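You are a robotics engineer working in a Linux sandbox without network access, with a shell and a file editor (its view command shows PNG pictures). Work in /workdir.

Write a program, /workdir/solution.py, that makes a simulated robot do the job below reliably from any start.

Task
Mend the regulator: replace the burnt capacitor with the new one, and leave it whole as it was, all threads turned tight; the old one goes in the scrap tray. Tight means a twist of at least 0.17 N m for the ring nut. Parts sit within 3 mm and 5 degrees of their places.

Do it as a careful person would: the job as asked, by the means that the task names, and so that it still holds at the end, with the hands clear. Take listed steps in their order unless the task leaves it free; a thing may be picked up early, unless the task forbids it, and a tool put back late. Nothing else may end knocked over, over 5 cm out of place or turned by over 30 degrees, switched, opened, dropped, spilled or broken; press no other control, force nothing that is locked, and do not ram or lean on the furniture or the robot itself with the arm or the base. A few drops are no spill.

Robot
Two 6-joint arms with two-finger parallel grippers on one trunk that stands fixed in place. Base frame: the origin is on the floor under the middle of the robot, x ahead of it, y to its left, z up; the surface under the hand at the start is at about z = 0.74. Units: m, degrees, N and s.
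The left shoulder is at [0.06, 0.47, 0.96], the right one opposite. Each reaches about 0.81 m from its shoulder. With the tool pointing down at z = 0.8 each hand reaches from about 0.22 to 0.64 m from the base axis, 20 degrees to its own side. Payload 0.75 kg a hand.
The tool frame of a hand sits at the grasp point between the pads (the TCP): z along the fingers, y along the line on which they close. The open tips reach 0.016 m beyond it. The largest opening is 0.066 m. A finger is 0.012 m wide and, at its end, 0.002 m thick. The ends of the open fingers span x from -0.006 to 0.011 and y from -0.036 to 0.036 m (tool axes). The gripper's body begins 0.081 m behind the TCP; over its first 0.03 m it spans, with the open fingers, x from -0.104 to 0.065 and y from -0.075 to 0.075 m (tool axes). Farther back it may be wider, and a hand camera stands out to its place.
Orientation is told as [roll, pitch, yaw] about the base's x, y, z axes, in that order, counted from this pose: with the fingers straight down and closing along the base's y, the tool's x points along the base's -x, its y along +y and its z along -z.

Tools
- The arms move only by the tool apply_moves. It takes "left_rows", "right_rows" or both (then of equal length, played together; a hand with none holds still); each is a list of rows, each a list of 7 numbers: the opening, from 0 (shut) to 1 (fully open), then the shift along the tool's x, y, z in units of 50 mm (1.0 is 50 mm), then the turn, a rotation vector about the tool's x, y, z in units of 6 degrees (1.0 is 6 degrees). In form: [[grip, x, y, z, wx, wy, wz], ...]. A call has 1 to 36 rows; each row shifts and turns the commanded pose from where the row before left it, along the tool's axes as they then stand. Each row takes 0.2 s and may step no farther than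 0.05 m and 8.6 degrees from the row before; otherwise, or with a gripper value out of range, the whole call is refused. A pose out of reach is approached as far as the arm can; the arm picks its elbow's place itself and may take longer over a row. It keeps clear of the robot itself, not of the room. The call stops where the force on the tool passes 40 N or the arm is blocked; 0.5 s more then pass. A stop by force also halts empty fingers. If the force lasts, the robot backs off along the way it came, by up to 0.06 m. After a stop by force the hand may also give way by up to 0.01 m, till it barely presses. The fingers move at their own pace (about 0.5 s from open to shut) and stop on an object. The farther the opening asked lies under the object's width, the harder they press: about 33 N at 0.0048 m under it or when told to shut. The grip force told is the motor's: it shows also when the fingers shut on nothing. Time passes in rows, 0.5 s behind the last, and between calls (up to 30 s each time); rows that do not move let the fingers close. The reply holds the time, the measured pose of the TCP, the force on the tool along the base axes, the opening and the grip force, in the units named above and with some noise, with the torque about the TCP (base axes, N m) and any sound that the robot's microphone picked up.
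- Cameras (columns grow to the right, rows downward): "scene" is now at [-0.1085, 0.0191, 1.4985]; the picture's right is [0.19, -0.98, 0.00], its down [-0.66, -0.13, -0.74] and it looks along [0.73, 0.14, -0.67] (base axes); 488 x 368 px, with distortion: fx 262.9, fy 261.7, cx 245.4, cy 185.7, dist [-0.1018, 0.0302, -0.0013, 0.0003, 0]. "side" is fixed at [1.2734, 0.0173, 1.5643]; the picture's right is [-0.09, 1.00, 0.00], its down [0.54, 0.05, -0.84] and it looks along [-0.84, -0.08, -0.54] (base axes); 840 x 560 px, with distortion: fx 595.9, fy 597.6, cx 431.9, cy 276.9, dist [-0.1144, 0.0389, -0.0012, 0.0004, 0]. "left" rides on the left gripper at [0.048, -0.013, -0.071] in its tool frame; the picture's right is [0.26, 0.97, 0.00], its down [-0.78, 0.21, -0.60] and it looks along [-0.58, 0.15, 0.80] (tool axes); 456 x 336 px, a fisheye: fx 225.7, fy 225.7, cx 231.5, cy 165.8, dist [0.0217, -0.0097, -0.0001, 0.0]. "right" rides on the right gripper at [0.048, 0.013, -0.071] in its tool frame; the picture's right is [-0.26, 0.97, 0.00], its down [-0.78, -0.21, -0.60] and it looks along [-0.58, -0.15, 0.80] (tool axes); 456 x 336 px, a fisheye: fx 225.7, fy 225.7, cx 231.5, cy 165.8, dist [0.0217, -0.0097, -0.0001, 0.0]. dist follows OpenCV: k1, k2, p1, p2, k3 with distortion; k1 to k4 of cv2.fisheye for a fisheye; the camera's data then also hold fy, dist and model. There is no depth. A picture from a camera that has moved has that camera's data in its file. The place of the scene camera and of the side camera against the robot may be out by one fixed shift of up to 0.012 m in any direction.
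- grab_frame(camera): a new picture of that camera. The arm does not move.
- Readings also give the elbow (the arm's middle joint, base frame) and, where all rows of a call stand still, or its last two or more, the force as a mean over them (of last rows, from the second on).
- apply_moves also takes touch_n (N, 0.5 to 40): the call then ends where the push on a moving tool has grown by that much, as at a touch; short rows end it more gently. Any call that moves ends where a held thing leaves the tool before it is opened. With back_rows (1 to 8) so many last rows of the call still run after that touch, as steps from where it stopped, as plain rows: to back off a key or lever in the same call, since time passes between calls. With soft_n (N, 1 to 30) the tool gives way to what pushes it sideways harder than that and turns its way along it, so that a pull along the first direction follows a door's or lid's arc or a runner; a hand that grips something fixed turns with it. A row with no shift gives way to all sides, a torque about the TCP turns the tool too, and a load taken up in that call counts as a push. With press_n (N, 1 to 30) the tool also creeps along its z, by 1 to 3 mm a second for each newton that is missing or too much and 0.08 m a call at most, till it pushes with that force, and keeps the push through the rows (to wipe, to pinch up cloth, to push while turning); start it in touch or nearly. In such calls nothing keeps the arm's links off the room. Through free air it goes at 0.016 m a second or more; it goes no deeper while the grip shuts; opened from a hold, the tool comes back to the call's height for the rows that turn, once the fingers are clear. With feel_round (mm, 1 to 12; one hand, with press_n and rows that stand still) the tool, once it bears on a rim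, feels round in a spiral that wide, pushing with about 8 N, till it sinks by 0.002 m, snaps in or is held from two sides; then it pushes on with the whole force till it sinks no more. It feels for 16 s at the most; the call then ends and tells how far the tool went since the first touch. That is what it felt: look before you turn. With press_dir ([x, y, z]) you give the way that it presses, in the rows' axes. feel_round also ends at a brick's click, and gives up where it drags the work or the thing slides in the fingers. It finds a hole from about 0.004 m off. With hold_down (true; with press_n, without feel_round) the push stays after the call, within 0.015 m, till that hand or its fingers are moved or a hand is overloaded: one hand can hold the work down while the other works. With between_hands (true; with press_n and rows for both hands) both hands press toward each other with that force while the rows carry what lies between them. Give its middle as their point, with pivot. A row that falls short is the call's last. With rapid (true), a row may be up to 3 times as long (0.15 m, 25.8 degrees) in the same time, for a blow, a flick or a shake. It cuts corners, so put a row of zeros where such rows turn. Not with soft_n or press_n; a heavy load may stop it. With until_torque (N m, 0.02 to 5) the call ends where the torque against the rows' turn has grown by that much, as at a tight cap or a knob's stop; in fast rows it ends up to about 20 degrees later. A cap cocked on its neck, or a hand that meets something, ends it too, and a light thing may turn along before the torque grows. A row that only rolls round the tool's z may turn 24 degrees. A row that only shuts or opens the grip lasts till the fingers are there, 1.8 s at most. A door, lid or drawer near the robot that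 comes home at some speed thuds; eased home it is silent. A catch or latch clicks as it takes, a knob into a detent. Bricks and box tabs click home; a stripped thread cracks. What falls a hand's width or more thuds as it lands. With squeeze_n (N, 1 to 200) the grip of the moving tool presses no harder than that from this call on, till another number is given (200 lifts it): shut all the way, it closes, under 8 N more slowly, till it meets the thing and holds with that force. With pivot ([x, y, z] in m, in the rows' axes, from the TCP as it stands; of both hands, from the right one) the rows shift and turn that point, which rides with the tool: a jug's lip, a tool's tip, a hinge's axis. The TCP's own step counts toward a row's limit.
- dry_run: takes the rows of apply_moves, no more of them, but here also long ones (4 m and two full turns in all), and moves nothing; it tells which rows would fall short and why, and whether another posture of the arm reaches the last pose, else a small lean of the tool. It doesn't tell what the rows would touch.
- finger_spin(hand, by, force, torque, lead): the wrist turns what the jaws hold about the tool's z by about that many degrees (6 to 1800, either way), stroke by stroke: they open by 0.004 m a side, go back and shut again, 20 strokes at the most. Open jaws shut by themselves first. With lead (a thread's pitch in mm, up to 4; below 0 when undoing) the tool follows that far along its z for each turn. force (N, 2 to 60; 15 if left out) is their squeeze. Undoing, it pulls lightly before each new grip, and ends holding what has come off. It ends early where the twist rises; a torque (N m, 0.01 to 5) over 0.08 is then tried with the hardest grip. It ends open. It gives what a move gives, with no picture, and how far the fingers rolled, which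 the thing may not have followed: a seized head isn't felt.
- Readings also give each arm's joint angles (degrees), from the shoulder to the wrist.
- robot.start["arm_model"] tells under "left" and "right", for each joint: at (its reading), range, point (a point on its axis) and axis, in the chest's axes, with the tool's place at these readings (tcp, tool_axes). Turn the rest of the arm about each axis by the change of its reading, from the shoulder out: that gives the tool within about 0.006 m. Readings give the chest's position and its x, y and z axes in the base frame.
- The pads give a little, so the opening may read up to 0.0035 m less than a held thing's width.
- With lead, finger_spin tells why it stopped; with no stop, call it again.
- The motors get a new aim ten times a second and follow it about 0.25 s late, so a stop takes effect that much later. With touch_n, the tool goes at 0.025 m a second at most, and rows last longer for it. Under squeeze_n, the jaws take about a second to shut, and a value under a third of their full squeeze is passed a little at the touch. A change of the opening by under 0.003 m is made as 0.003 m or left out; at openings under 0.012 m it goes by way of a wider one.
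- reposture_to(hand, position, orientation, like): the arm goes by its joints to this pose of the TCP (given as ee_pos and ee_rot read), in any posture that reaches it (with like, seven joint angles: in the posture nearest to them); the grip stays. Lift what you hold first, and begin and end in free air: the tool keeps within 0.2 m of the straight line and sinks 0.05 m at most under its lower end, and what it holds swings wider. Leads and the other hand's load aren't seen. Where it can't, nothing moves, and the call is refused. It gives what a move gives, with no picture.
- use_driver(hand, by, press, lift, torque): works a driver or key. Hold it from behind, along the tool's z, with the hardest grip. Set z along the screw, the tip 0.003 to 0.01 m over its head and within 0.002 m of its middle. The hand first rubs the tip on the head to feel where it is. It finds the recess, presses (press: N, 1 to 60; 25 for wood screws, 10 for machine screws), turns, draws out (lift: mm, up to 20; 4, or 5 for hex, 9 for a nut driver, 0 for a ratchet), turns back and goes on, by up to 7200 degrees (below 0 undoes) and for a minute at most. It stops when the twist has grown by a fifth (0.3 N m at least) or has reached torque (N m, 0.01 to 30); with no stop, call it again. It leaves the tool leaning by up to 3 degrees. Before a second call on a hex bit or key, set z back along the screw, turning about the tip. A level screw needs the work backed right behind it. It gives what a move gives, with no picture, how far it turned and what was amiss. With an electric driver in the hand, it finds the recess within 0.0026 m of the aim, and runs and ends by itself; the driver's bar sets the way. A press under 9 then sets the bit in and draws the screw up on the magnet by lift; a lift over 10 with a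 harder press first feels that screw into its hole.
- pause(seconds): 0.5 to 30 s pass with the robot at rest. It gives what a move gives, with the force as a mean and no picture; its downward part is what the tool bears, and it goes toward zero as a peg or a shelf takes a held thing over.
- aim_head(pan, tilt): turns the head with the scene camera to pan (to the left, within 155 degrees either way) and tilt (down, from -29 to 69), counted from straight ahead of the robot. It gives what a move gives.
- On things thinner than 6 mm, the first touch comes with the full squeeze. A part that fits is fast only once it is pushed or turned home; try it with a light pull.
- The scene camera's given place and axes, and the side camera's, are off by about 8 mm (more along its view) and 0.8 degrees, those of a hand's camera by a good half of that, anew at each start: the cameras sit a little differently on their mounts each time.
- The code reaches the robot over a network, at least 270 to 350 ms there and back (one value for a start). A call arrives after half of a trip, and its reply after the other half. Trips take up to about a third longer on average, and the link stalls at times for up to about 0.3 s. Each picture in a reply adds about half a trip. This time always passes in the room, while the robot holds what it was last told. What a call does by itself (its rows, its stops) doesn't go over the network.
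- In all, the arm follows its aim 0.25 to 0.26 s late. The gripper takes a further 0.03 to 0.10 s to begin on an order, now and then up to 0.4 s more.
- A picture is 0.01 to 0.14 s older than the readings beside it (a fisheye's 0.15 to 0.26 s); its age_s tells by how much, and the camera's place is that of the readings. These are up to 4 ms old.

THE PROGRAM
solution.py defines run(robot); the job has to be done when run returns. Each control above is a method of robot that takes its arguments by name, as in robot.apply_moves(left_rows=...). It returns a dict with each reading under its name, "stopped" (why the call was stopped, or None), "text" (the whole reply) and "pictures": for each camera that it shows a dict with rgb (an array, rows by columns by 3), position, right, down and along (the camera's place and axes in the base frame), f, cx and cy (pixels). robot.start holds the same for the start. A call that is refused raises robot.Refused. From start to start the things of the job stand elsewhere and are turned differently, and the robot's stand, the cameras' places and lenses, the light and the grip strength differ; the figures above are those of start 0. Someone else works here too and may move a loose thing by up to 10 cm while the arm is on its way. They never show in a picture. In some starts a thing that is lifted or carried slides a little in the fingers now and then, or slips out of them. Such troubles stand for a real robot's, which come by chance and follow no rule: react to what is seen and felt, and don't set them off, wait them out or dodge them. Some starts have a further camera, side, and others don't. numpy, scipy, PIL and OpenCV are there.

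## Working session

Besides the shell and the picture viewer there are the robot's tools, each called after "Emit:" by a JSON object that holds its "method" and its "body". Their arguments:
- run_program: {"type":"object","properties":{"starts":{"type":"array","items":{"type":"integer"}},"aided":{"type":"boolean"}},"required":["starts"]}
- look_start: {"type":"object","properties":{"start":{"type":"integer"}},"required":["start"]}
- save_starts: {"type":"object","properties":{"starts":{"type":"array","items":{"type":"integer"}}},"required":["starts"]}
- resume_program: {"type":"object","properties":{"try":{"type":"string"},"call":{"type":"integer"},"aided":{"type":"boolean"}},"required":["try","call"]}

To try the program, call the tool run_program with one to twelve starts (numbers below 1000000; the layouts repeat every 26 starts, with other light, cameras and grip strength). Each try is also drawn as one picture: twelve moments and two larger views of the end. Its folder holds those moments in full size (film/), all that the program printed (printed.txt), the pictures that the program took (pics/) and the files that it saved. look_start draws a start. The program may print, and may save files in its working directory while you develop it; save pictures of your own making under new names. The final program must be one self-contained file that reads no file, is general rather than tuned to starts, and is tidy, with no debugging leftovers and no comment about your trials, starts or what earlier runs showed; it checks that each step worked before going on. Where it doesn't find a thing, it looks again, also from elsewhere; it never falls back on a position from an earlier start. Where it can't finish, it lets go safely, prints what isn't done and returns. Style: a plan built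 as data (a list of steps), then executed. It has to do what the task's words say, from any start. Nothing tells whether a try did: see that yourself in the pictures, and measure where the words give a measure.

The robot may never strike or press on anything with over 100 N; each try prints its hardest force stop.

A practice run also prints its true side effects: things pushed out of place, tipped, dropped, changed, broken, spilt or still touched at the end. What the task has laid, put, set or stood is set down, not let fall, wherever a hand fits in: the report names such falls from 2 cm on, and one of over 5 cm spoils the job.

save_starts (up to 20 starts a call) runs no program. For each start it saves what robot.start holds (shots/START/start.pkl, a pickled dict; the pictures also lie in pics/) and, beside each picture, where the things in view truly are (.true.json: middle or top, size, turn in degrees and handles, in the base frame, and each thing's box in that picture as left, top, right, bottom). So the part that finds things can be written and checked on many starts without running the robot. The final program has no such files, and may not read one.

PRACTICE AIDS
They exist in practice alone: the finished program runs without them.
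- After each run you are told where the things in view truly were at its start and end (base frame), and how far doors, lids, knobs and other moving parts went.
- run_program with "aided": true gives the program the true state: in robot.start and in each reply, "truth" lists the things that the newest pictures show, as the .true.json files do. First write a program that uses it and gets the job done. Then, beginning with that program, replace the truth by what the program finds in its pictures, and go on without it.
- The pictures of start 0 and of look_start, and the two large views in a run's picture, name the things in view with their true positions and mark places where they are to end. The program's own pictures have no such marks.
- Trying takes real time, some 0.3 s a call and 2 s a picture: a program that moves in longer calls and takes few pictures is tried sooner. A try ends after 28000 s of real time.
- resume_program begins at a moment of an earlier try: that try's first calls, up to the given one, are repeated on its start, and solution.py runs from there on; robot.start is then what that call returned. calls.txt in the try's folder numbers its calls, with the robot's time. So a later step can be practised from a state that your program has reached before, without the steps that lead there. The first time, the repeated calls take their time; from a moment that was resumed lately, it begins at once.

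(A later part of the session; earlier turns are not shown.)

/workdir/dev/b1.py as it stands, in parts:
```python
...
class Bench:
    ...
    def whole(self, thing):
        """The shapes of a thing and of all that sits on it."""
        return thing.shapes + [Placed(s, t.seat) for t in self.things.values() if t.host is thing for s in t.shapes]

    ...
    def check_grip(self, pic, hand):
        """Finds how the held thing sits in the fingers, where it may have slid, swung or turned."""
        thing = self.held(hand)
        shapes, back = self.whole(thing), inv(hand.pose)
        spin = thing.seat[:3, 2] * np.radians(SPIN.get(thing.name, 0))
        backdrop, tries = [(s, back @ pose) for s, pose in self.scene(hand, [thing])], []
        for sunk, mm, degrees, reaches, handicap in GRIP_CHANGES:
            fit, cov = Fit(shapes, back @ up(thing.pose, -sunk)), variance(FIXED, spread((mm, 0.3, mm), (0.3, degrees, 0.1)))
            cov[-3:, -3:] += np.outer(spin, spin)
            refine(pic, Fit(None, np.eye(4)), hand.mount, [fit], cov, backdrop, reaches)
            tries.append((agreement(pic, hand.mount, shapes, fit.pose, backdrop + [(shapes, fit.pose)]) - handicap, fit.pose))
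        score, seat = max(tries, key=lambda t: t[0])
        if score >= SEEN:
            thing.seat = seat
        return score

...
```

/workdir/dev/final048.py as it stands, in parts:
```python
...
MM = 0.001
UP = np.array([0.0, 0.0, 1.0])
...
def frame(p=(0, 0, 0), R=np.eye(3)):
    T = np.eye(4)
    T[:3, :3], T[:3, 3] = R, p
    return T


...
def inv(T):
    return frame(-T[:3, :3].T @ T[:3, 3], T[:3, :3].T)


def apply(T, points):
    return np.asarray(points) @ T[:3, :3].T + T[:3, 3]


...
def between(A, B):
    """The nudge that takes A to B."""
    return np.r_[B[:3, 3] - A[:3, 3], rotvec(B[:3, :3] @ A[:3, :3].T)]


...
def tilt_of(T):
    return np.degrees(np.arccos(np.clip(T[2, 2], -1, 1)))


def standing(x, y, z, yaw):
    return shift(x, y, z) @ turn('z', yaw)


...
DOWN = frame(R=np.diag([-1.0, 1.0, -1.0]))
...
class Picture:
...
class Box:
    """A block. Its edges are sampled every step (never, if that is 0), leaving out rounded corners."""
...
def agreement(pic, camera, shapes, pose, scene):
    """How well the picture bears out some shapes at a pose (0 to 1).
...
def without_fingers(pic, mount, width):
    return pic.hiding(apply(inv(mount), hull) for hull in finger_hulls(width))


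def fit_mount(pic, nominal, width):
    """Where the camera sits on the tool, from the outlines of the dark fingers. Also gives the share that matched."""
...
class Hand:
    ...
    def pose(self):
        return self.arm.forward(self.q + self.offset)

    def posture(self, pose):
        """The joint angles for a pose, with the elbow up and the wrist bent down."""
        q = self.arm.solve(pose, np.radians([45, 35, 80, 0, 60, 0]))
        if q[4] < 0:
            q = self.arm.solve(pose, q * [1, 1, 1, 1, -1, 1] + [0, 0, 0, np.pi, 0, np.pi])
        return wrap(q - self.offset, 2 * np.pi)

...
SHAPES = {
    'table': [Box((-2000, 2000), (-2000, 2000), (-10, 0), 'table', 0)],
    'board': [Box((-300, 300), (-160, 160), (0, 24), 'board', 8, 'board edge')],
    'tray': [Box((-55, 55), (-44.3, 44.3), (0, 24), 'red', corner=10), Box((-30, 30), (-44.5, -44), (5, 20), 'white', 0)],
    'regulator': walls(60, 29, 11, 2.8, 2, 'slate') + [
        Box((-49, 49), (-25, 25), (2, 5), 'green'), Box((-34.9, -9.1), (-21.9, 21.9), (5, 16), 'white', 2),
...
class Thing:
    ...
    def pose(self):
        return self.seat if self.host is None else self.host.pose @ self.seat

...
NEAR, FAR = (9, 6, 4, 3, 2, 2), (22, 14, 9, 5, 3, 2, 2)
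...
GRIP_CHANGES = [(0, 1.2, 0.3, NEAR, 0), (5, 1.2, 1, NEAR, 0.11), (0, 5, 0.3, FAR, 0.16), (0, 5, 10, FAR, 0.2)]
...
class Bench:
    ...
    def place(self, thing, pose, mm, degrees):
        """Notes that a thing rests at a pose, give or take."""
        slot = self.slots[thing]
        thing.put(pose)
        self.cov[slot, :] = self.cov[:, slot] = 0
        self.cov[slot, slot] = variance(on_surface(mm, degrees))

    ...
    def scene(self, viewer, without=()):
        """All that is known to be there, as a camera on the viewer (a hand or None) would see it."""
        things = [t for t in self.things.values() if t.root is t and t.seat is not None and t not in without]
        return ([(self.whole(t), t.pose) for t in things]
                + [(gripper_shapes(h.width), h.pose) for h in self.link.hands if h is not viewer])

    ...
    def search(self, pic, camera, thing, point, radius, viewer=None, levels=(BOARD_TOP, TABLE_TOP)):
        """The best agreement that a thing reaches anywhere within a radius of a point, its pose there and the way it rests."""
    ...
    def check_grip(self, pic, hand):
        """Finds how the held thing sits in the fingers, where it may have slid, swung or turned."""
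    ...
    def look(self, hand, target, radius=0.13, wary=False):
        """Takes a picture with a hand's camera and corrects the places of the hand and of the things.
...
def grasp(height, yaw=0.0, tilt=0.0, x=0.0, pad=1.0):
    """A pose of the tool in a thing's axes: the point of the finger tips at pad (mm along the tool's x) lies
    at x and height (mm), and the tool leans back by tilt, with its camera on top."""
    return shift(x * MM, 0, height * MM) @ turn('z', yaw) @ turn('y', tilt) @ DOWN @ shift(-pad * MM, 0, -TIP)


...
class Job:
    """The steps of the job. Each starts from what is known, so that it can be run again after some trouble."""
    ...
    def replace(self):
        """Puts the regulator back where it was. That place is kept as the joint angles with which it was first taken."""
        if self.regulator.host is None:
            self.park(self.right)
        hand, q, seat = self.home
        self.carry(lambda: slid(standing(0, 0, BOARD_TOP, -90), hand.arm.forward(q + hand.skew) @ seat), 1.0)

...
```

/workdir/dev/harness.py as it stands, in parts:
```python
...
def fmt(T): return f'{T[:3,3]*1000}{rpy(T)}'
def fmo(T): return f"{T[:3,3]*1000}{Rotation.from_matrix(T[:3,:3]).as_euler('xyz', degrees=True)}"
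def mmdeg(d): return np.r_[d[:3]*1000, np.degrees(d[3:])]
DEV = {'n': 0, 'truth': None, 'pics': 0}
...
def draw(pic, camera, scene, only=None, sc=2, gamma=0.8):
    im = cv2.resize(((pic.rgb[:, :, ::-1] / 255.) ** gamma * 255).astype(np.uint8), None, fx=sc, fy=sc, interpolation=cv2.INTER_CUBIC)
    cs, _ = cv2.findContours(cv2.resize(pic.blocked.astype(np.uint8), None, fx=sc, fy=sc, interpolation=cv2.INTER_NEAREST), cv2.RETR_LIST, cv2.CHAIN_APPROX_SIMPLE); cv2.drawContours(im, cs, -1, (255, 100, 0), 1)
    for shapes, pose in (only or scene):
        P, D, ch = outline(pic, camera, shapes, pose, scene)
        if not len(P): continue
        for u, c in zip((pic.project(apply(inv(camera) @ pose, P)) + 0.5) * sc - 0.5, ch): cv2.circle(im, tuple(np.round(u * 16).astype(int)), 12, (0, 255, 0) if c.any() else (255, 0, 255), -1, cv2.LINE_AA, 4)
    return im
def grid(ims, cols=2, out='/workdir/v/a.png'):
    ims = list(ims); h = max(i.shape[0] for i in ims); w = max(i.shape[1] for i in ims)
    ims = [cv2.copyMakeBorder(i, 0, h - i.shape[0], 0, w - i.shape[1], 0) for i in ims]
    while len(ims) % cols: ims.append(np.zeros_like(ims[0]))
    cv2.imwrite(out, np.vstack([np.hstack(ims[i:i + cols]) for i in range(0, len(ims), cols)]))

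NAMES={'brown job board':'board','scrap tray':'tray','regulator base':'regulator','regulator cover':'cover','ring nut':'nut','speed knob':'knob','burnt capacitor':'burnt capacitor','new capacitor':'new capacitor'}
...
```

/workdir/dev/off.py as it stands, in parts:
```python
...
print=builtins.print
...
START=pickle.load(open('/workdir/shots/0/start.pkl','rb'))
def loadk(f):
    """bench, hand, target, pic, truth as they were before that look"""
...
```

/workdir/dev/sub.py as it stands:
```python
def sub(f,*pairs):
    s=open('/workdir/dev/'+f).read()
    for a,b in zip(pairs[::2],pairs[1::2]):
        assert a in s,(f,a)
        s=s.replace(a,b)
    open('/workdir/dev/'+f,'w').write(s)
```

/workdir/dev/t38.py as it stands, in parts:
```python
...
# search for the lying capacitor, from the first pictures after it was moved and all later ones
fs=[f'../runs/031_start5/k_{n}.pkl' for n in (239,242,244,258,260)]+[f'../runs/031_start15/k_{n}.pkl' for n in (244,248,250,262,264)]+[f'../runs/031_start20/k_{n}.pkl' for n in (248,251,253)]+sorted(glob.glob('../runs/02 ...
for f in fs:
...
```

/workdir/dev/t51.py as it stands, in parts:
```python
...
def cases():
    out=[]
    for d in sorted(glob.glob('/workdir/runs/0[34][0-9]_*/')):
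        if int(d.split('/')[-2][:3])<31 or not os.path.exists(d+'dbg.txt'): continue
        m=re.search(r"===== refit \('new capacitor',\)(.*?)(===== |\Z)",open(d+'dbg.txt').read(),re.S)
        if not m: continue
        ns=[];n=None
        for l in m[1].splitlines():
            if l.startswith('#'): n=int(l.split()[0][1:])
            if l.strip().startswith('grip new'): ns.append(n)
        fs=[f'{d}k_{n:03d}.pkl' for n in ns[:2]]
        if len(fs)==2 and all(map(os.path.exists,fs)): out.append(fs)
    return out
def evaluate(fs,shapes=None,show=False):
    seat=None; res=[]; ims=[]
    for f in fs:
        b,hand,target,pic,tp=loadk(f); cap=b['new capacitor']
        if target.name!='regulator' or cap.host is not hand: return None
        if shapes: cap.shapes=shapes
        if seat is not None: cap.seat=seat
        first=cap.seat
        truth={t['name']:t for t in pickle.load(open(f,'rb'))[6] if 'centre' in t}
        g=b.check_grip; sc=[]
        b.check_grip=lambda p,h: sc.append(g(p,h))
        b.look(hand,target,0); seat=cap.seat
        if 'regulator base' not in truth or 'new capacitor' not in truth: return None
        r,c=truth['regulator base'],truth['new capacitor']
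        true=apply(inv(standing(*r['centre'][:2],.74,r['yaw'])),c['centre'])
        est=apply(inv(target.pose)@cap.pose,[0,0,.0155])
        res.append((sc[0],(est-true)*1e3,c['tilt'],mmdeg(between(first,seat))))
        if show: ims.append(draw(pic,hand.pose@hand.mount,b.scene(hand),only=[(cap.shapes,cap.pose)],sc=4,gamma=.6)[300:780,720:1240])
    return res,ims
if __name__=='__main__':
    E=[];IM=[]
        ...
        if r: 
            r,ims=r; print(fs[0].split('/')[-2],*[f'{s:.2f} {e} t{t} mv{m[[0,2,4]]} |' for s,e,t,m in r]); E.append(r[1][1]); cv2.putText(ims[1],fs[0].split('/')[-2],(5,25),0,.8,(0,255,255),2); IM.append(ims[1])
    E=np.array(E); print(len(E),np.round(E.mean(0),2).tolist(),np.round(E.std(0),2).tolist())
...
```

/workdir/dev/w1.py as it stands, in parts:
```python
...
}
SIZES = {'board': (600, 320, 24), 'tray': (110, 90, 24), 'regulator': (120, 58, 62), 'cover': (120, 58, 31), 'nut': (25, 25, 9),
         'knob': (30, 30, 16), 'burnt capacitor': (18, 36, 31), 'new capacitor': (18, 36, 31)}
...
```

View /workdir/v/a.png

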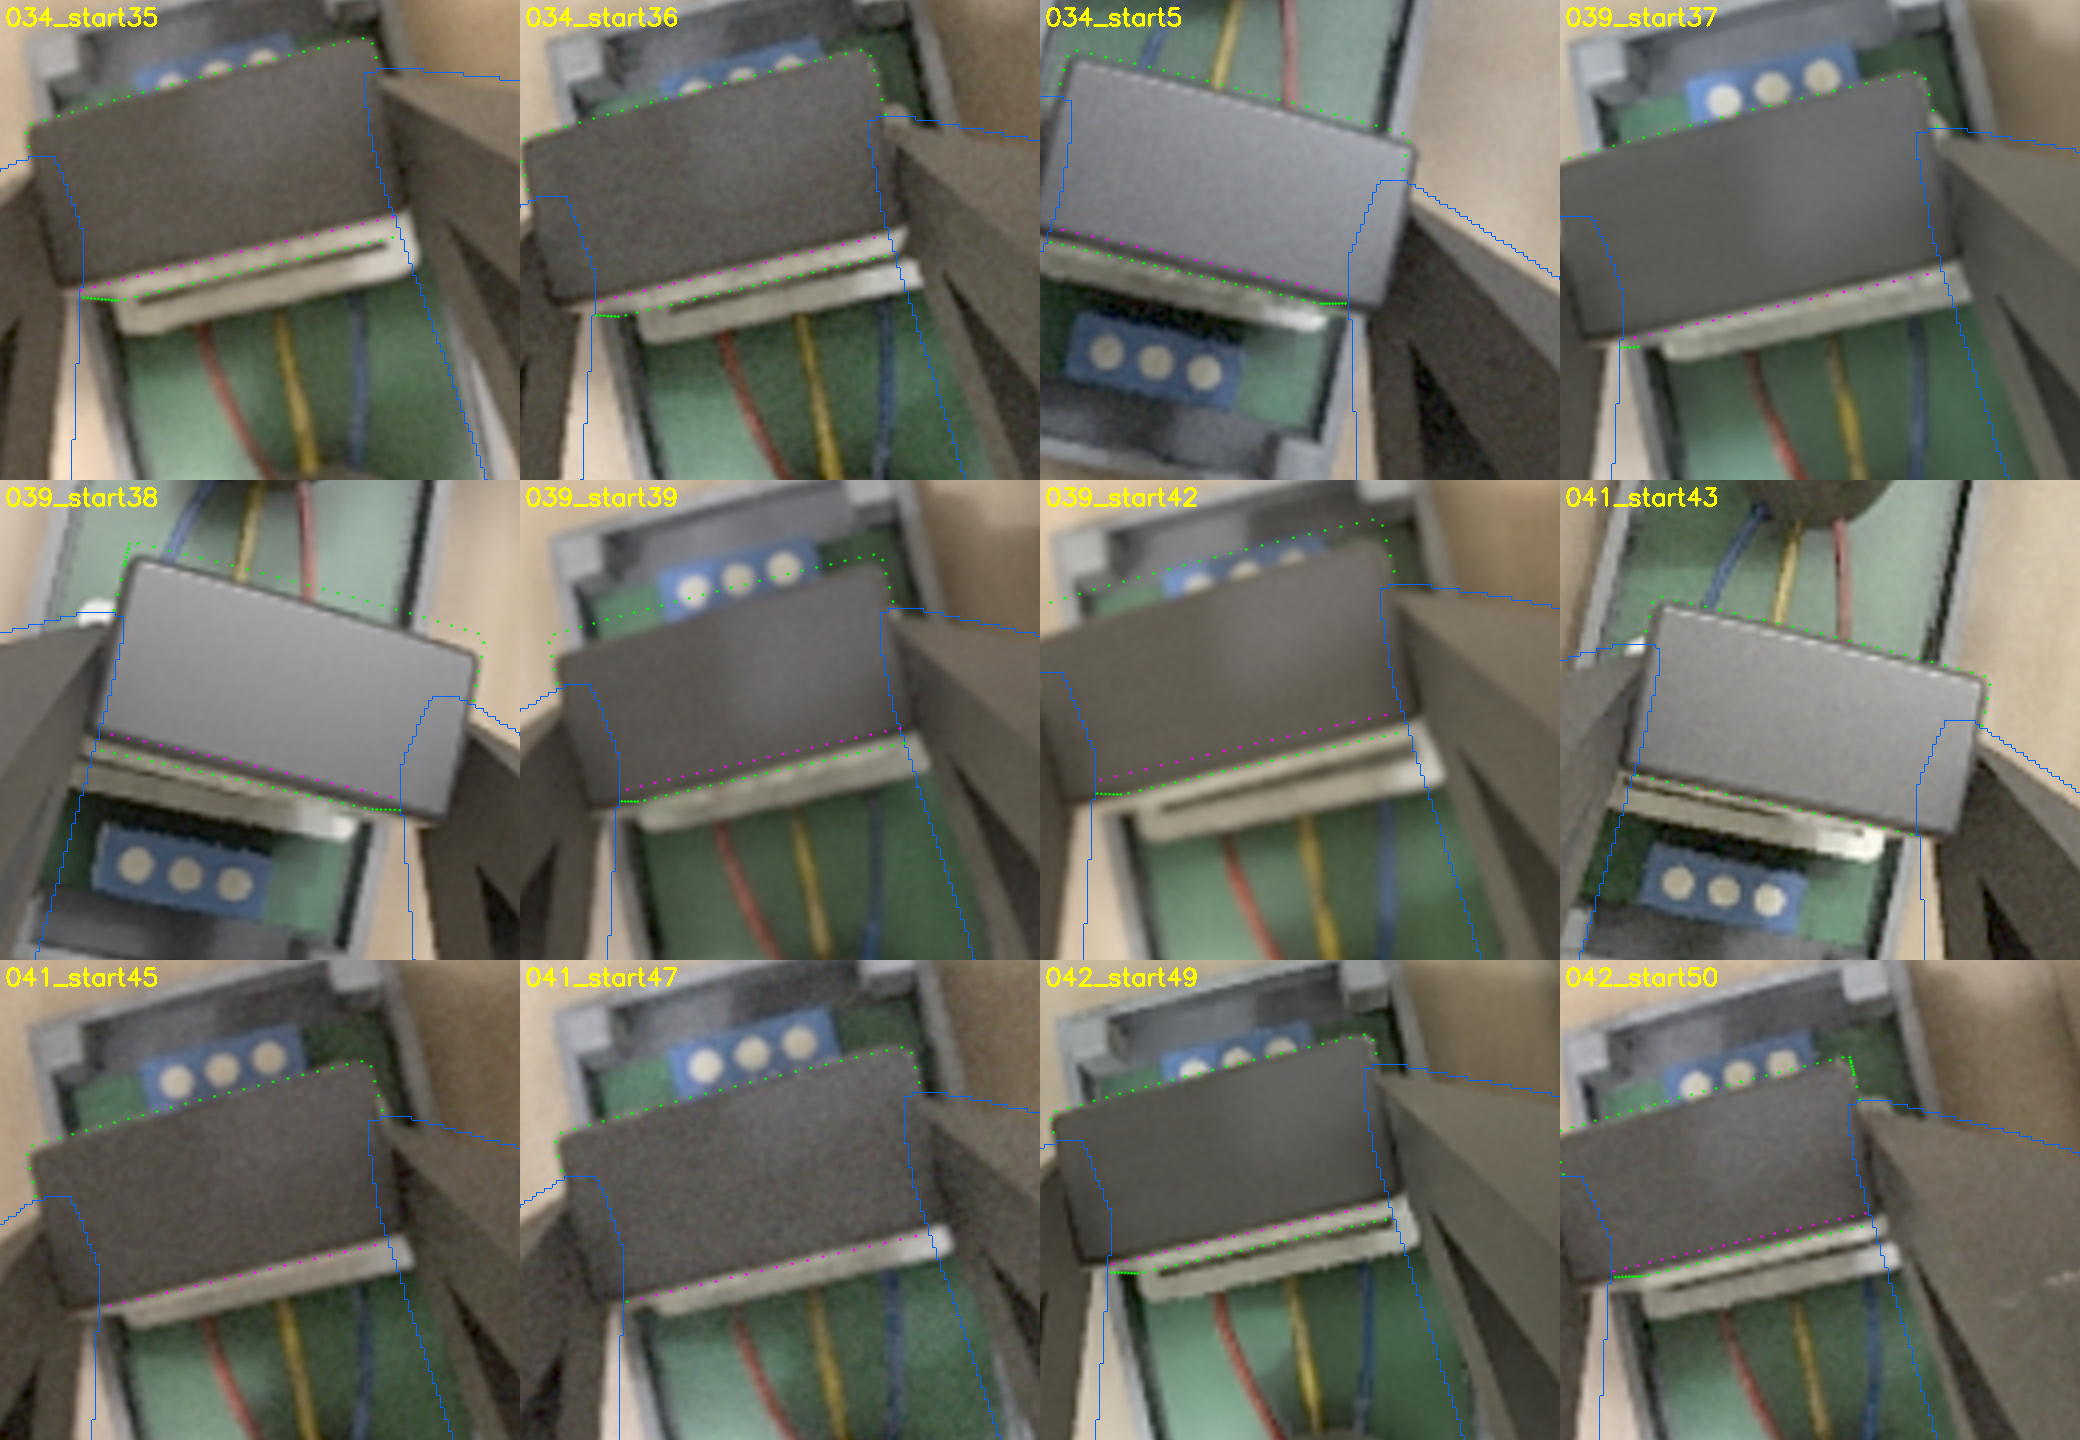

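```bash
cd /workdir/dev; cat > t52.py <<'EOF'
import t51
from t51 import *
import off
C=[fs for fs in cases() if fs[0].split('/')[-2] not in ('031_start15','031_start20','031_start5','032_start5')]
def trial(tag,shapes,changes):
    off.GRIP_CHANGES[:]=changes
    R=[(fs[0].split('/')[-2],r[0]) for fs in C for r in [evaluate(fs,shapes)] if r]
    E=np.array([r[1][1] for _,r in R]); S=np.array([r[1][0] for _,r in R])
    print(tag,len(E),'mean',np.round(E.mean(0),2).tolist(),'sd',np.round(E.std(0),2).tolist(),'score',np.round(np.percentile(S,[0,10,50]),2).tolist(),
       [(n[:3]+n[9:],round(r[1][1][0],1),round(r[1][1][2],1),r[1][2]) for n,r in R if abs(r[1][1][0])>1.3 or abs(r[1][1][2]-np.median(E[:,2]))>2.2].__repr__().replace('np.float64',''),flush=True)
G=list(off.GRIP_CHANGES)
if __name__=='__main__':
  trial('old',None,G)
  trial('none',None,[(0,.01,.01,NEAR,0)])
  for a,b in ((9,18),(8.7,17.7)):
    trial(f'plate{a}',[Box((-a,a),(-b,b),(30.95,31),'gloss',1.5,corner=.8)],G[:3])
EOF
time python t52.py
```

```text
old 49 mean [-0.14, -0.07, -1.65] sd [1.19, 0.45, 1.26] score [0.37, 0.41, 0.52] [('03112', (-1.0), (-3.7), 1), ('03224', (-3.1), (-0.1), 1), ('03428', (1.3), (-0.7), 0), ('03431', (2.3), (-0.8), 1), ('03433', (-2.0), (-0.6), 1), ('0345', (1.9), (-5.3), 0), ('03938', (1.9), (-1.1), 0), ('03942', (-1.2), (0.9), 1), ('04250', (-1.4), (-6.1), 1), ('04257', (2.6), (-3.1), 3), ('04259', (-2.4), (-1.5), 0), ('04965', (-2.9), (-1.2), 0)]
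none 49 mean [0.4, -0.04, -0.48] sd [0.77, 0.44, 1.23] score [0.19, 0.28, 0.4] [('03117', (1.6), (-0.7), 6), ('03118', (1.2), (-3.1), 1), ('03121', (0.8), (3.0), 4), ('03222', (1.4), (-0.4), 1), ('03223', (1.4), (-1.0), 0), ('03427', (-0.2), (3.0), 3), ('03429', (1.6), (-1.7), 1), ('03432', (-1.4), (-1.2), 1), ('03937', (1.6), (-0.0), 1), ('04251', (-0.1), (1.9), 4), ('04255', (1.8), (-0.5), 0), ('04257', (1.2), (2.1), 3)]
plate9 49 mean [0.03, -0.11, -1.5] sd [0.57, 0.46, 0.79] score [0.48, 0.59, 0.68] [('04257', (1.0), (-4.7), 3)]
plate8.7 49 mean [0.15, 0.01, -0.01] sd [0.62, 0.46, 0.71] score [0.47, 0.6, 0.71] [('03215', (1.3), (0.1), 4), ('03428', (-1.4), (-1.0), 0), ('04257', (0.6), (-2.9), 3)]
real	2m11.793s
user	2m11.687s
sys	0m0.276s
```

```bash
cd /workdir/dev; cat > /tmp/e.py <<'EOF'
from sub import sub
sub('w1.py', "SIZES = {'board'", "# Seen from above, the new capacitor's sides mirror what lies under it, and only its top face can be trusted.\nTOP_FACE = [Box((-8.8, 8.8), (-17.8, 17.8), (30.95, 31), 'gloss', 1.5, corner=0.8)]\nSIZES = {'board'")
sub('b1.py', """        shapes, back = self.whole(thing), inv(hand.pose)
""", """        by_its_top = thing.name == 'new capacitor' and tilt_of(thing.seat) > 132
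        shapes, back = TOP_FACE if by_its_top else self.whole(thing), inv(hand.pose)
""")
EOF
PYTHONPATH=. python /tmp/e.py; cat > t53.py <<'EOF'
from t52 import *
trial('top4',None,G)
trial('top3',None,G[:3])
trial('top2',None,G[:2])
EOF
python t53.py
```

```text
top4 49 mean [0.11, -0.03, -0.57] sd [0.58, 0.46, 0.75] score [0.47, 0.59, 0.71] [('04257', (0.8), (-3.6), 3)]
top3 49 mean [0.11, -0.03, -0.57] sd [0.58, 0.46, 0.75] score [0.47, 0.59, 0.71] [('04257', (0.8), (-3.6), 3)]
top2 49 mean [0.11, -0.03, -0.57] sd [0.58, 0.46, 0.75] score [0.47, 0.59, 0.71] [('04257', (0.8), (-3.6), 3)]
```

```bash
cd /workdir/dev; cat > t54.py <<'EOF'
from off import *
import json
def load(p):
    d=json.load(open(p+'.json')); d['rgb']=cv2.imread(p+'.png')[:,:,::-1].copy(); return Picture(d)
D='/workdir/runs/048_start62/pics/'
class R: start=START
job=Job(R); h=job.right; b=job.bench; nominal=inv(h.read)@Picture(START['pictures']['right']).told
h.mount=fit_mount(load(D+'000_right'),nominal,.066)[0]; h.width=.0348; h.looked=True
b.place(b['board'],standing(.527,.065,.74,-90),1,1); reg=standing(.31,-.026,.74,-92); b.place(b['regulator'],reg,1,1)
for n in ('cover','nut','knob','burnt capacitor'): b[n].host=b[n].seat=None
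cap=b['new capacitor']; cap.host=h; cap.seat=inv(grasp(22,0,42,pad=4))
def at(T): h.q=h.posture(T)
def rp(p,e): return frame(p,Rotation.from_euler('xyz',e,degrees=True).as_matrix())@DOWN
for n,T in (('297',rp((.3091,-.0183,.8193),[-.4,40.5,-91.6])),('299',rp((.3109,-.0167,.7942),[.2,41.7,-92.1]))):
    at(T); pic=without_fingers(load(D+n+'_right'),h.mount,h.width); s=cap.seat
    print(n,b.check_grip(pic,h),mmdeg(between(s,cap.seat)))
b.cov[:12,:12]*=.02
import copy as cp
pic=without_fingers(load(D+'310_right'),h.mount,h.width)
for dz in (0,5,10,15,20,28,40):
    b2=cp.deepcopy(b); h2=b2.link.hands[1]; b2.picture=lambda _:pic
    h2.q=h2.posture(rp((.310,-.016,.7775+dz*MM),[.2,47,-92.5]))
    ok=b2.look(h2,b2['regulator'],0); print(dz,ok,DEV.get('scores'),fmt(h2.pose), round(agreement(pic,h2.pose@h2.mount,SHAPES['regulator'],b2['regulator'].pose,b2.scene(h2)),2))
EOF
python t54.py
cat > t55.py <<'EOF'
from off import *
import glob,re
TN={v:k for k,v in NAMES.items()}
def cases(name):
    out=[]
    for d in sorted(glob.glob('/workdir/runs/0[34][0-9]_*/')):
        if int(d.split('/')[-2][:3])<32 or not os.path.exists(d+'dbg.txt'): continue
        m=re.search(r"===== refit \('%s',\)(.*?)(===== |\Z)"%name,open(d+'dbg.txt').read(),re.S)
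        if not m: continue
        ns=[];n=None;g=False
        for l in m[1].splitlines():
            if l.startswith('#'): n=int(l.split()[0][1:]); g=False
            if l.strip().startswith('grip '+name): g=True
            if g and l.strip().startswith('look right regulator'): ns.append(n)
        fs=[f'{d}k_{n:03d}.pkl' for n in ns[:2]]
        if len(fs)==2 and all(map(os.path.exists,fs)): out.append(fs)
    return out
def evaluate(name,fs,show=False):
    seat=None; res=[]; ims=[]
    for f in fs:
        b,hand,target,pic,tp=loadk(f); cap=b[name]
        if cap.host is not hand: return None
        if seat is not None: cap.seat=seat
        first=cap.seat
        truth={t['name']:t for t in pickle.load(open(f,'rb'))[6] if 'centre' in t}
        g=b.check_grip; sc=[]
        b.check_grip=lambda p,h: sc.append(g(p,h))
        b.look(hand,target,0); seat=cap.seat
        if 'regulator base' not in truth or TN[name] not in truth: return None
        r,c=truth['regulator base'],truth[TN[name]]
        true=apply(inv(standing(*r['centre'][:2],.74,r['yaw'])),c['centre'])
        est=apply(inv(target.pose)@cap.pose,cap.size*UP/2)
        res.append((sc[0],(est-true)*1e3,c['tilt'],mmdeg(between(first,seat))))
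        if show: ims.append(draw(pic,hand.pose@hand.mount,b.scene(hand),only=[(cap.shapes,cap.pose)],sc=4,gamma=.6)[300:780,720:1240])
    return res,ims
if __name__=='__main__':
  for name in sys.argv[1:]:
    E=[];IM=[]
    for fs in cases(name):
        r=evaluate(name,fs,show=True)
        if r: 
            r,ims=r; E.append(r[1][1]); tag=fs[0].split('/')[-2]
            if np.linalg.norm(r[1][1][:2])>1.4 or r[1][2]>2 or r[1][0]<.45:
                print(tag,*[f'{s:.2f} {e} t{t} mv{m[[0,2,4]]} |' for s,e,t,m in r]); cv2.putText(ims[1],tag,(5,25),0,.8,(0,255,255),2); IM.append(ims[1])
    E=np.array(E); print(name,len(E),np.round(E.mean(0),2).tolist(),np.round(E.std(0),2).tolist())
    if IM: grid(IM[:12],4,f'/workdir/v/{name}.png')
EOF
python t55.py knob nut
```

```text
297 0.5151308427213915 [-0.5 -0.1 -1.6 -0.   0.1 -0. ]
299 0.4839049263005551 [ 0.1  0.  -1.5 -0.   0.1  0. ]
0 True None [309.9 -17.1 776.7][ -0.4  46.7 -93.2] 0.35
5 True None [309.7 -17.7 781.1][  0.3  46.4 -92.3] 0.33
10 True None [310.4 -15.7 790.1][  0.   47.  -92.7] 0.33
15 True None [310.2 -16.5 790.8][ -0.   46.9 -92.8] 0.33
20 False None [310.  -16.  797.5][  0.2  47.  -92.5] 0.19
28 False None [310.9 -15.9 806.1][  0.4  47.  -92.3] 0.17
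40 False None [308.5 -16.1 816.9][  0.1  46.9 -92.2] 0.16
047_start6 0.83 [-0.4 -0.9 -0.2] t0 mv[ 0.  -0.1  0. ] | 0.76 [-0.1 -1.5  0.5] t1 mv[ 0. -0.  0.] |
knob 46 [-0.02, -0.11, 0.19] [0.46, 0.55, 0.49]
032_start17 0.40 [ 0.8 -0.3 -0.5] t1 mv[ 0.1  0.1 -0. ] | 0.41 [ 0.2 -3.5 -0.1] t0 mv[ 0.1 -0.4 -0. ] |
032_start20 0.40 [ 0.1 -3.1  0.1] t0 mv[-0.2  0.  -0. ] | 0.43 [-0.3 -3.2 -0.6] t1 mv[ 0.1 -0.3 -0. ] |
032_start22 0.37 [0.3 0.2 0.4] t0 mv[-0.5  0.5 -0. ] | 0.44 [ 0.  -0.3  0.6] t0 mv[ 0.  -0.1 -0. ] |
032_start24 0.27 [-0.1 -5.1  5.5] t1 mv[0. 0. 0.] | 0.43 [ 0.3 -2.   3.3] t0 mv[ 1.2  1.8 -0. ] |
032_start25 0.41 [-0.4  0.3 -0.2] t1 mv[ 0.2  0.2 -0. ] | 0.44 [-0.1  0.8 -0.4] t0 mv[ 0. -0. -0.] |
034_start30 0.38 [-0.1 -3.8 -0. ] t1 mv[ 0.8 -0.6 -0. ] | 0.46 [-0.1 -4.   0.3] t1 mv[ 0.2 -0.3 -0. ] |
034_start32 0.39 [-0.3 -0.6 -1.4] t0 mv[ 0.1  0.4 -0. ] | 0.41 [ 0.3 -0.4 -0.7] t0 mv[ 0.   0.1 -0. ] |
034_start33 0.37 [ 0.  -2.8 -1.3] t0 mv[ 0.2  0.5 -0. ] | 0.41 [-0.9 -2.4  0.5] t0 mv[ 0.1 -0.6 -0. ] |
034_start5 0.42 [ 0.7 -3.5 -1.1] t1 mv[-0.1 -0.1 -0. ] | 0.42 [ 0.7 -2.6 -1.2] t0 mv[-0.1  0.2  0. ] |
039_start37 0.40 [ 0.8  0.2 -0. ] t1 mv[ 1.1  0.1 -0. ] | 0.43 [ 0.5  0.1 -0.2] t0 mv[ 0.2 -0.4 -0. ] |
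039_start38 0.38 [-0.3 -3.5 -0.9] t0 mv[ 0.5 -0.2 -0. ] | 0.47 [-0.6 -3.1 -1.5] t1 mv[ 0.1 -0.  -0. ] |
039_start39 0.35 [-0.4  0.7 -1.6] t0 mv[ 0.6 -0.7 -0. ] | 0.40 [ 0.   0.1 -0.6] t0 mv[ 0.3 -0.4 -0. ] |
041_start45 0.39 [ 0.  -3.5 -0.9] t180 mv[-0.2  0.6 -0. ] | 0.42 [ 0.7 -0.2 -1.1] t180 mv[ 0.1 -0.4 -0.1] |
041_start47 0.40 [ 0.8  0.  -0.1] t1 mv[ 0.8  0.2 -0. ] | 0.44 [0.5 0.1 0.2] t0 mv[ 0.1 -0.4 -0. ] |
042_start50 0.41 [ 0.4 -0.8  0.6] t0 mv[ 0.4  0.3 -0. ] | 0.45 [ 0.7 -0.5  0.3] t0 mv[-0.  -0.1 -0. ] |
042_start52 0.39 [ 0.6 -3.1 -0.7] t0 mv[ 0.9  0.4 -0. ] | 0.38 [ 1.  -3.2 -0.7] t1 mv[ 0.4 -0.8 -0. ] |
042_start54 0.42 [ 0.  -3.1 -1.3] t1 mv[-0.2  0.2 -0. ] | 0.40 [ 0.3  0.7 -1.7] t1 mv[-0.   0.1 -0. ] |
042_start56 0.37 [-0.4 -3.  -0.9] t1 mv[ 0.1  0.2 -0. ] | 0.38 [-0.4 -0.3 -0.1] t0 mv[ 0.1 -0.4 -0. ] |
042_start58 0.40 [ 0.1 -0.7 -0.6] t0 mv[0.  0.3 0. ] | 0.45 [ 0.9 -3.1 -0.2] t0 mv[-0.2  0.2  0. ] |
046_start0 0.40 [ 0.7 -0.9  0.7] t0 mv[-0.4  0.  -0. ] | 0.40 [ 0.2 -0.1  0.3] t0 mv[ 0.  -0.3 -0. ] |
046_start2 0.38 [ 1.1 -4.4  0. ] t1 mv[0.  0.9 0. ] | 0.40 [ 0.2 -3.6 -0.6] t1 mv[-0.2  0.4  0. ] |
046_start3 0.43 [-0.1 -3.  -0.2] t1 mv[-0.6 -0.   0. ] | 0.47 [-0.3 -3.2 -1. ] t0 mv[-0.1  0.1  0. ] |
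046_start4 0.44 [ 0.6 -0.6  0.6] t1 mv[-0.   0.4  0. ] | 0.44 [ 0.3 -0.6  1.1] t1 mv[ 0.  -0.2 -0. ] |
047_start0 0.39 [ 0.6  0.1 -1.8] t1 mv[-0.3 -0.4 -0. ] | 0.40 [ 0.5 -0.3 -0.8] t1 mv[ 0.2 -0.5 -0. ] |
047_start2 0.43 [ 0.2 -1.6  0.2] t1 mv[0.9 1.  0. ] | 0.41 [-0.1 -0.3 -1.1] t1 mv[-0.1  0.2  0. ] |
047_start3 0.44 [ 0.1 -3.   0.1] t1 mv[-0.5 -0.1  0. ] | 0.44 [ 0.2 -3.9 -1. ] t0 mv[-0.  0.  0.] |
047_start4 0.39 [-0.7 -0.7  0.3] t0 mv[-0.2  0.1 -0. ] | 0.44 [ 0.3 -0.1  0.4] t1 mv[ 0.2 -0.6 -0. ] |
047_start6 0.33 [ 0.5 -3.7 -0.2] t1 mv[-0.5  0.4 -0. ] | 0.37 [ 0.5  0.1 -0.7] t1 mv[-0.1  0.2  0. ] |
nut 49 [0.16, -0.87, -0.28] [0.46, 1.4, 0.84]
```

```bash
cd /workdir/dev; cat > t56.py <<'EOF'
from t55 import *
ims=[]
for fs in cases('nut'):
    tag=fs[0].split('/')[-2]
    if tag in ('046_start2','047_start3','042_start52','047_start4'):
        b,hand,target,pic,tp=loadk(fs[1]); b.look(hand,target,0)
        im=draw(pic,hand.pose@hand.mount,b.scene(hand),sc=3,gamma=.7)[:800,200:1200]; cv2.putText(im,tag,(5,25),0,.8,(0,255,255),2); ims.append(im)
        print(tag,fs[1][-9:],fmt(hand.pose),fmo(target.pose),fmo(tp['regulator']))
grid(ims)
EOF
python t56.py; cd ..; grep -n -A32 "===== refit ('nut" runs/047_start3/dbg.txt | cut -c1-230 | grep -v grab_f
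```

```text
042_start52 k_325.pkl [307.2 -61.3 825.6][-0.1  0.4 37.5] [308.9 -31.3 740. ][  0.   -0.  -92.7] [302. -29. 740.][  0.   0. -92.]
046_start2 k_313.pkl [317.3 -51.2 827.5][ 0.1 -0.1 38.8] [317.6 -23.5 740. ][ -0.   -0.  -91.2] [319. -20. 740.][  0.   0. -91.]
047_start3 k_352.pkl [309.5 -56.  827.4][-0.2  0.6 37.9] [313.2 -26.6 740. ][  0.   -0.  -92.4] [311. -26. 740.][  0.   0. -92.]
047_start4 k_358.pkl [314.2 -58.1 826.6][ 0.2  0.5 40.3] [316.  -27.6 740. ][ -0.  -0. -90.] [313. -30. 740.][  0.   0. -91.]
428:===== refit ('nut',)
429-#311 apply_ t=589.0 R16 [ 252.  -210.   821.4][  0.9  20.1 -44.9] F[1.  1.2 4.9] T[-18  20  13] w66.0 g0   
431-     T: cover seat[-1  0  0] y0 t0 | new c [477 -25 766] y-90 t0 | nut [ 242 -197  740] y-60 t0 | knob [ 299 -144  740] y-90 t0 | regul [311 -26 740] y-92 t0
432-     look right nut True {'regul': 0.69, 'nut': 0.7, 'knob': 0.86} eps [ 0.4  0.5  0.8  0.2 -0.  -0.1] rel [-1.8  0.9  1.4  0.1  0.3  0. ] err [ -4.8  -0.9 -30.3]
433-#313 apply_ t=591.9 R5 [ 242.6 -204.   780.8][  0.   20.2 -45.6] F[1.3 1.5 5.4] T[-16  24  18] w66.0 g0   
435-     T: cover seat[-1  0  0] y0 t0 | new c [477 -25 766] y-90 t0 | nut [ 242 -197  740] y-60 t0 | knob [ 299 -144  740] y-90 t0 | regul [311 -26 740] y-92 t0
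436-     look right nut True {'regul': 0.7, 'nut': 0.74, 'knob': 0.75} eps [-0.2  0.3  0.7  0.   0.  -0. ] rel [-0.7 -0.4  0.  -0.1 -0.1  0.1] err [ -5.   -1.8 -30.3]
437-#315 apply_ t=595.0 R6 [ 243.  -202.4  757.6][ -0.3  20.4 -45.3] F[ -6.1 -10.3  22.3] T[-43  24  19] w44.5 g5   
438-#316 apply_ t=596.7 R4 [ 249.1 -199.4  760.8][  1.9  19.6 -44.5] F[ 4.2  4.  -7.4] T[-12  24  12] w43.0 g0   
439-#317 apply_ t=598.5 R4 [ 246.4 -201.9  757.8][  1.   19.8 -44.9] F[3.4 1.5 6.1] T[  0 -26   2] w42.7 g0   
440-#318 apply_ t=600.2 R4 [ 246.5 -202.3  757.8][  0.6  20.1 -45.9] F[3.5 2.6 9.3] T[ -2 -16   0] w42.2 g0   
441-#319 apply_ t=601.9 R4 [ 245.8 -202.6  758. ][  0.4  20.  -45.7] F[6.5 4.1 6.3] T[ -2  -6 -15] w42.0 g0   
442-#320 apply_ t=603.7 R4 [ 245.4 -202.7  757.9][  0.3  20.1 -45.3] F[ 3.   0.5 14.1] T[-10   0  -2] w42.2 g0   
443-#321 apply_ t=605.4 R4 [ 245.5 -202.7  757.9][  0.3  20.1 -45.2] F[ 7.1  1.6 12.2] T[-27  47  12] w42.3 g0   
444-#322 apply_ t=607.1 R4 [ 245.7 -202.4  757.9][  0.4  20.  -45.2] F[ 7.3  1.8 14.4] T[-37  58  16] w43.0 g0   
445-#323 apply_ t=608.8 R4 [ 245.7 -202.3  757.9][  0.4  19.9 -45.2] F[ 7.5 -0.6 12.4] T[-42  44  22] w43.1 g0   
446-#324 apply_ t=610.4 R4 [ 245.7 -202.4  758. ][  0.5  19.9 -45.2] F[ 8.  -0.2  9.7] T[-28  24  14] w43.1 g0   
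447-#325 apply_ t=612.2 R1 [ 241.4 -202.9  757.6][  0.3  20.1 -45. ] F[ 4.  -2.8 11.2] T[-21  44   8] w23.5 g33   
448-#326 apply_ t=614.6 R7 [ 241.8 -199.4  778.5][  1.5  20.1 -43.7] F[ 5.   4.2 -8.6] T[ 13 -26 -17] w23.5 g33   
449-#327 apply_ t=616.9 R7 [ 293.4 -208.6  779.7][ -0.9  20.3 -45.3] F[-4.8 -4.   4.3] T[-16  21  13] w23.5 g33   
451-     T: cover seat[-1  0  0] y0 t0 | new c [477 -25 766] y-90 t0 | nut [ 292 -201  760] y-59 t3 | knob [ 299 -144  740] y-90 t0 | regul [311 -26 740] y-92 t0
452-     grip nut 0.59 moved [ 2.7 -0.2  1.2 -0.  -0.  -0. ] seat [ 2.3 -0.2 19.9]
453-     look right board False {'regul': 0.65, 'knob': 0.77} eps [ 0.6 -0.3 -0.1  0.  -0.1 -0.1] rel [ 0.6  0.9 -0.9  0.1  0.  -0.1] err [-0.2 -3.5 -0.5]
454-#329 apply_ t=619.6 R4 [ 301.8 -206.4  766.4][  0.   20.1 -44.9] F[-6.8 -4.3  4.9] T[-10  24  14] w23.5 g33   
455-#330 apply_ t=621.7 R6 [ 300.9 -206.4  758.2][ -0.   20.5 -44.6] F[-5.4 -5.4 11.9] T[-6 35 21] w23.5 g33   
456-#331 apply_ t=622.8 R1 [ 302.2 -205.2  758.2][  0.5  20.5 -44.7] F[ 3.2  2.4 -2. ] T[-12  33  20] w23.5 g33   
457-#332 apply_ t=624.0 R1 [ 302.6 -205.7  758.2][  0.4  20.3 -44.7] F[ 2.5  1.4 -5.7] T[ 5 10 -6] w37.5 g0   
458-#333 apply_ t=626.3 R7 [ 302.3 -205.5  785.9][  0.3  20.4 -44.5] F[-1.1 -0.7 -8.1] T[ 10 -25 -16] w37.5 g0   
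459-#334 apply_ t=630.5 R15 [ 295.2 -201.   821.5][  0.2   0.1 -89.9] F[ 2.5  3.5 -6.7] T[28 -9 -5] w66.0 g0   
```

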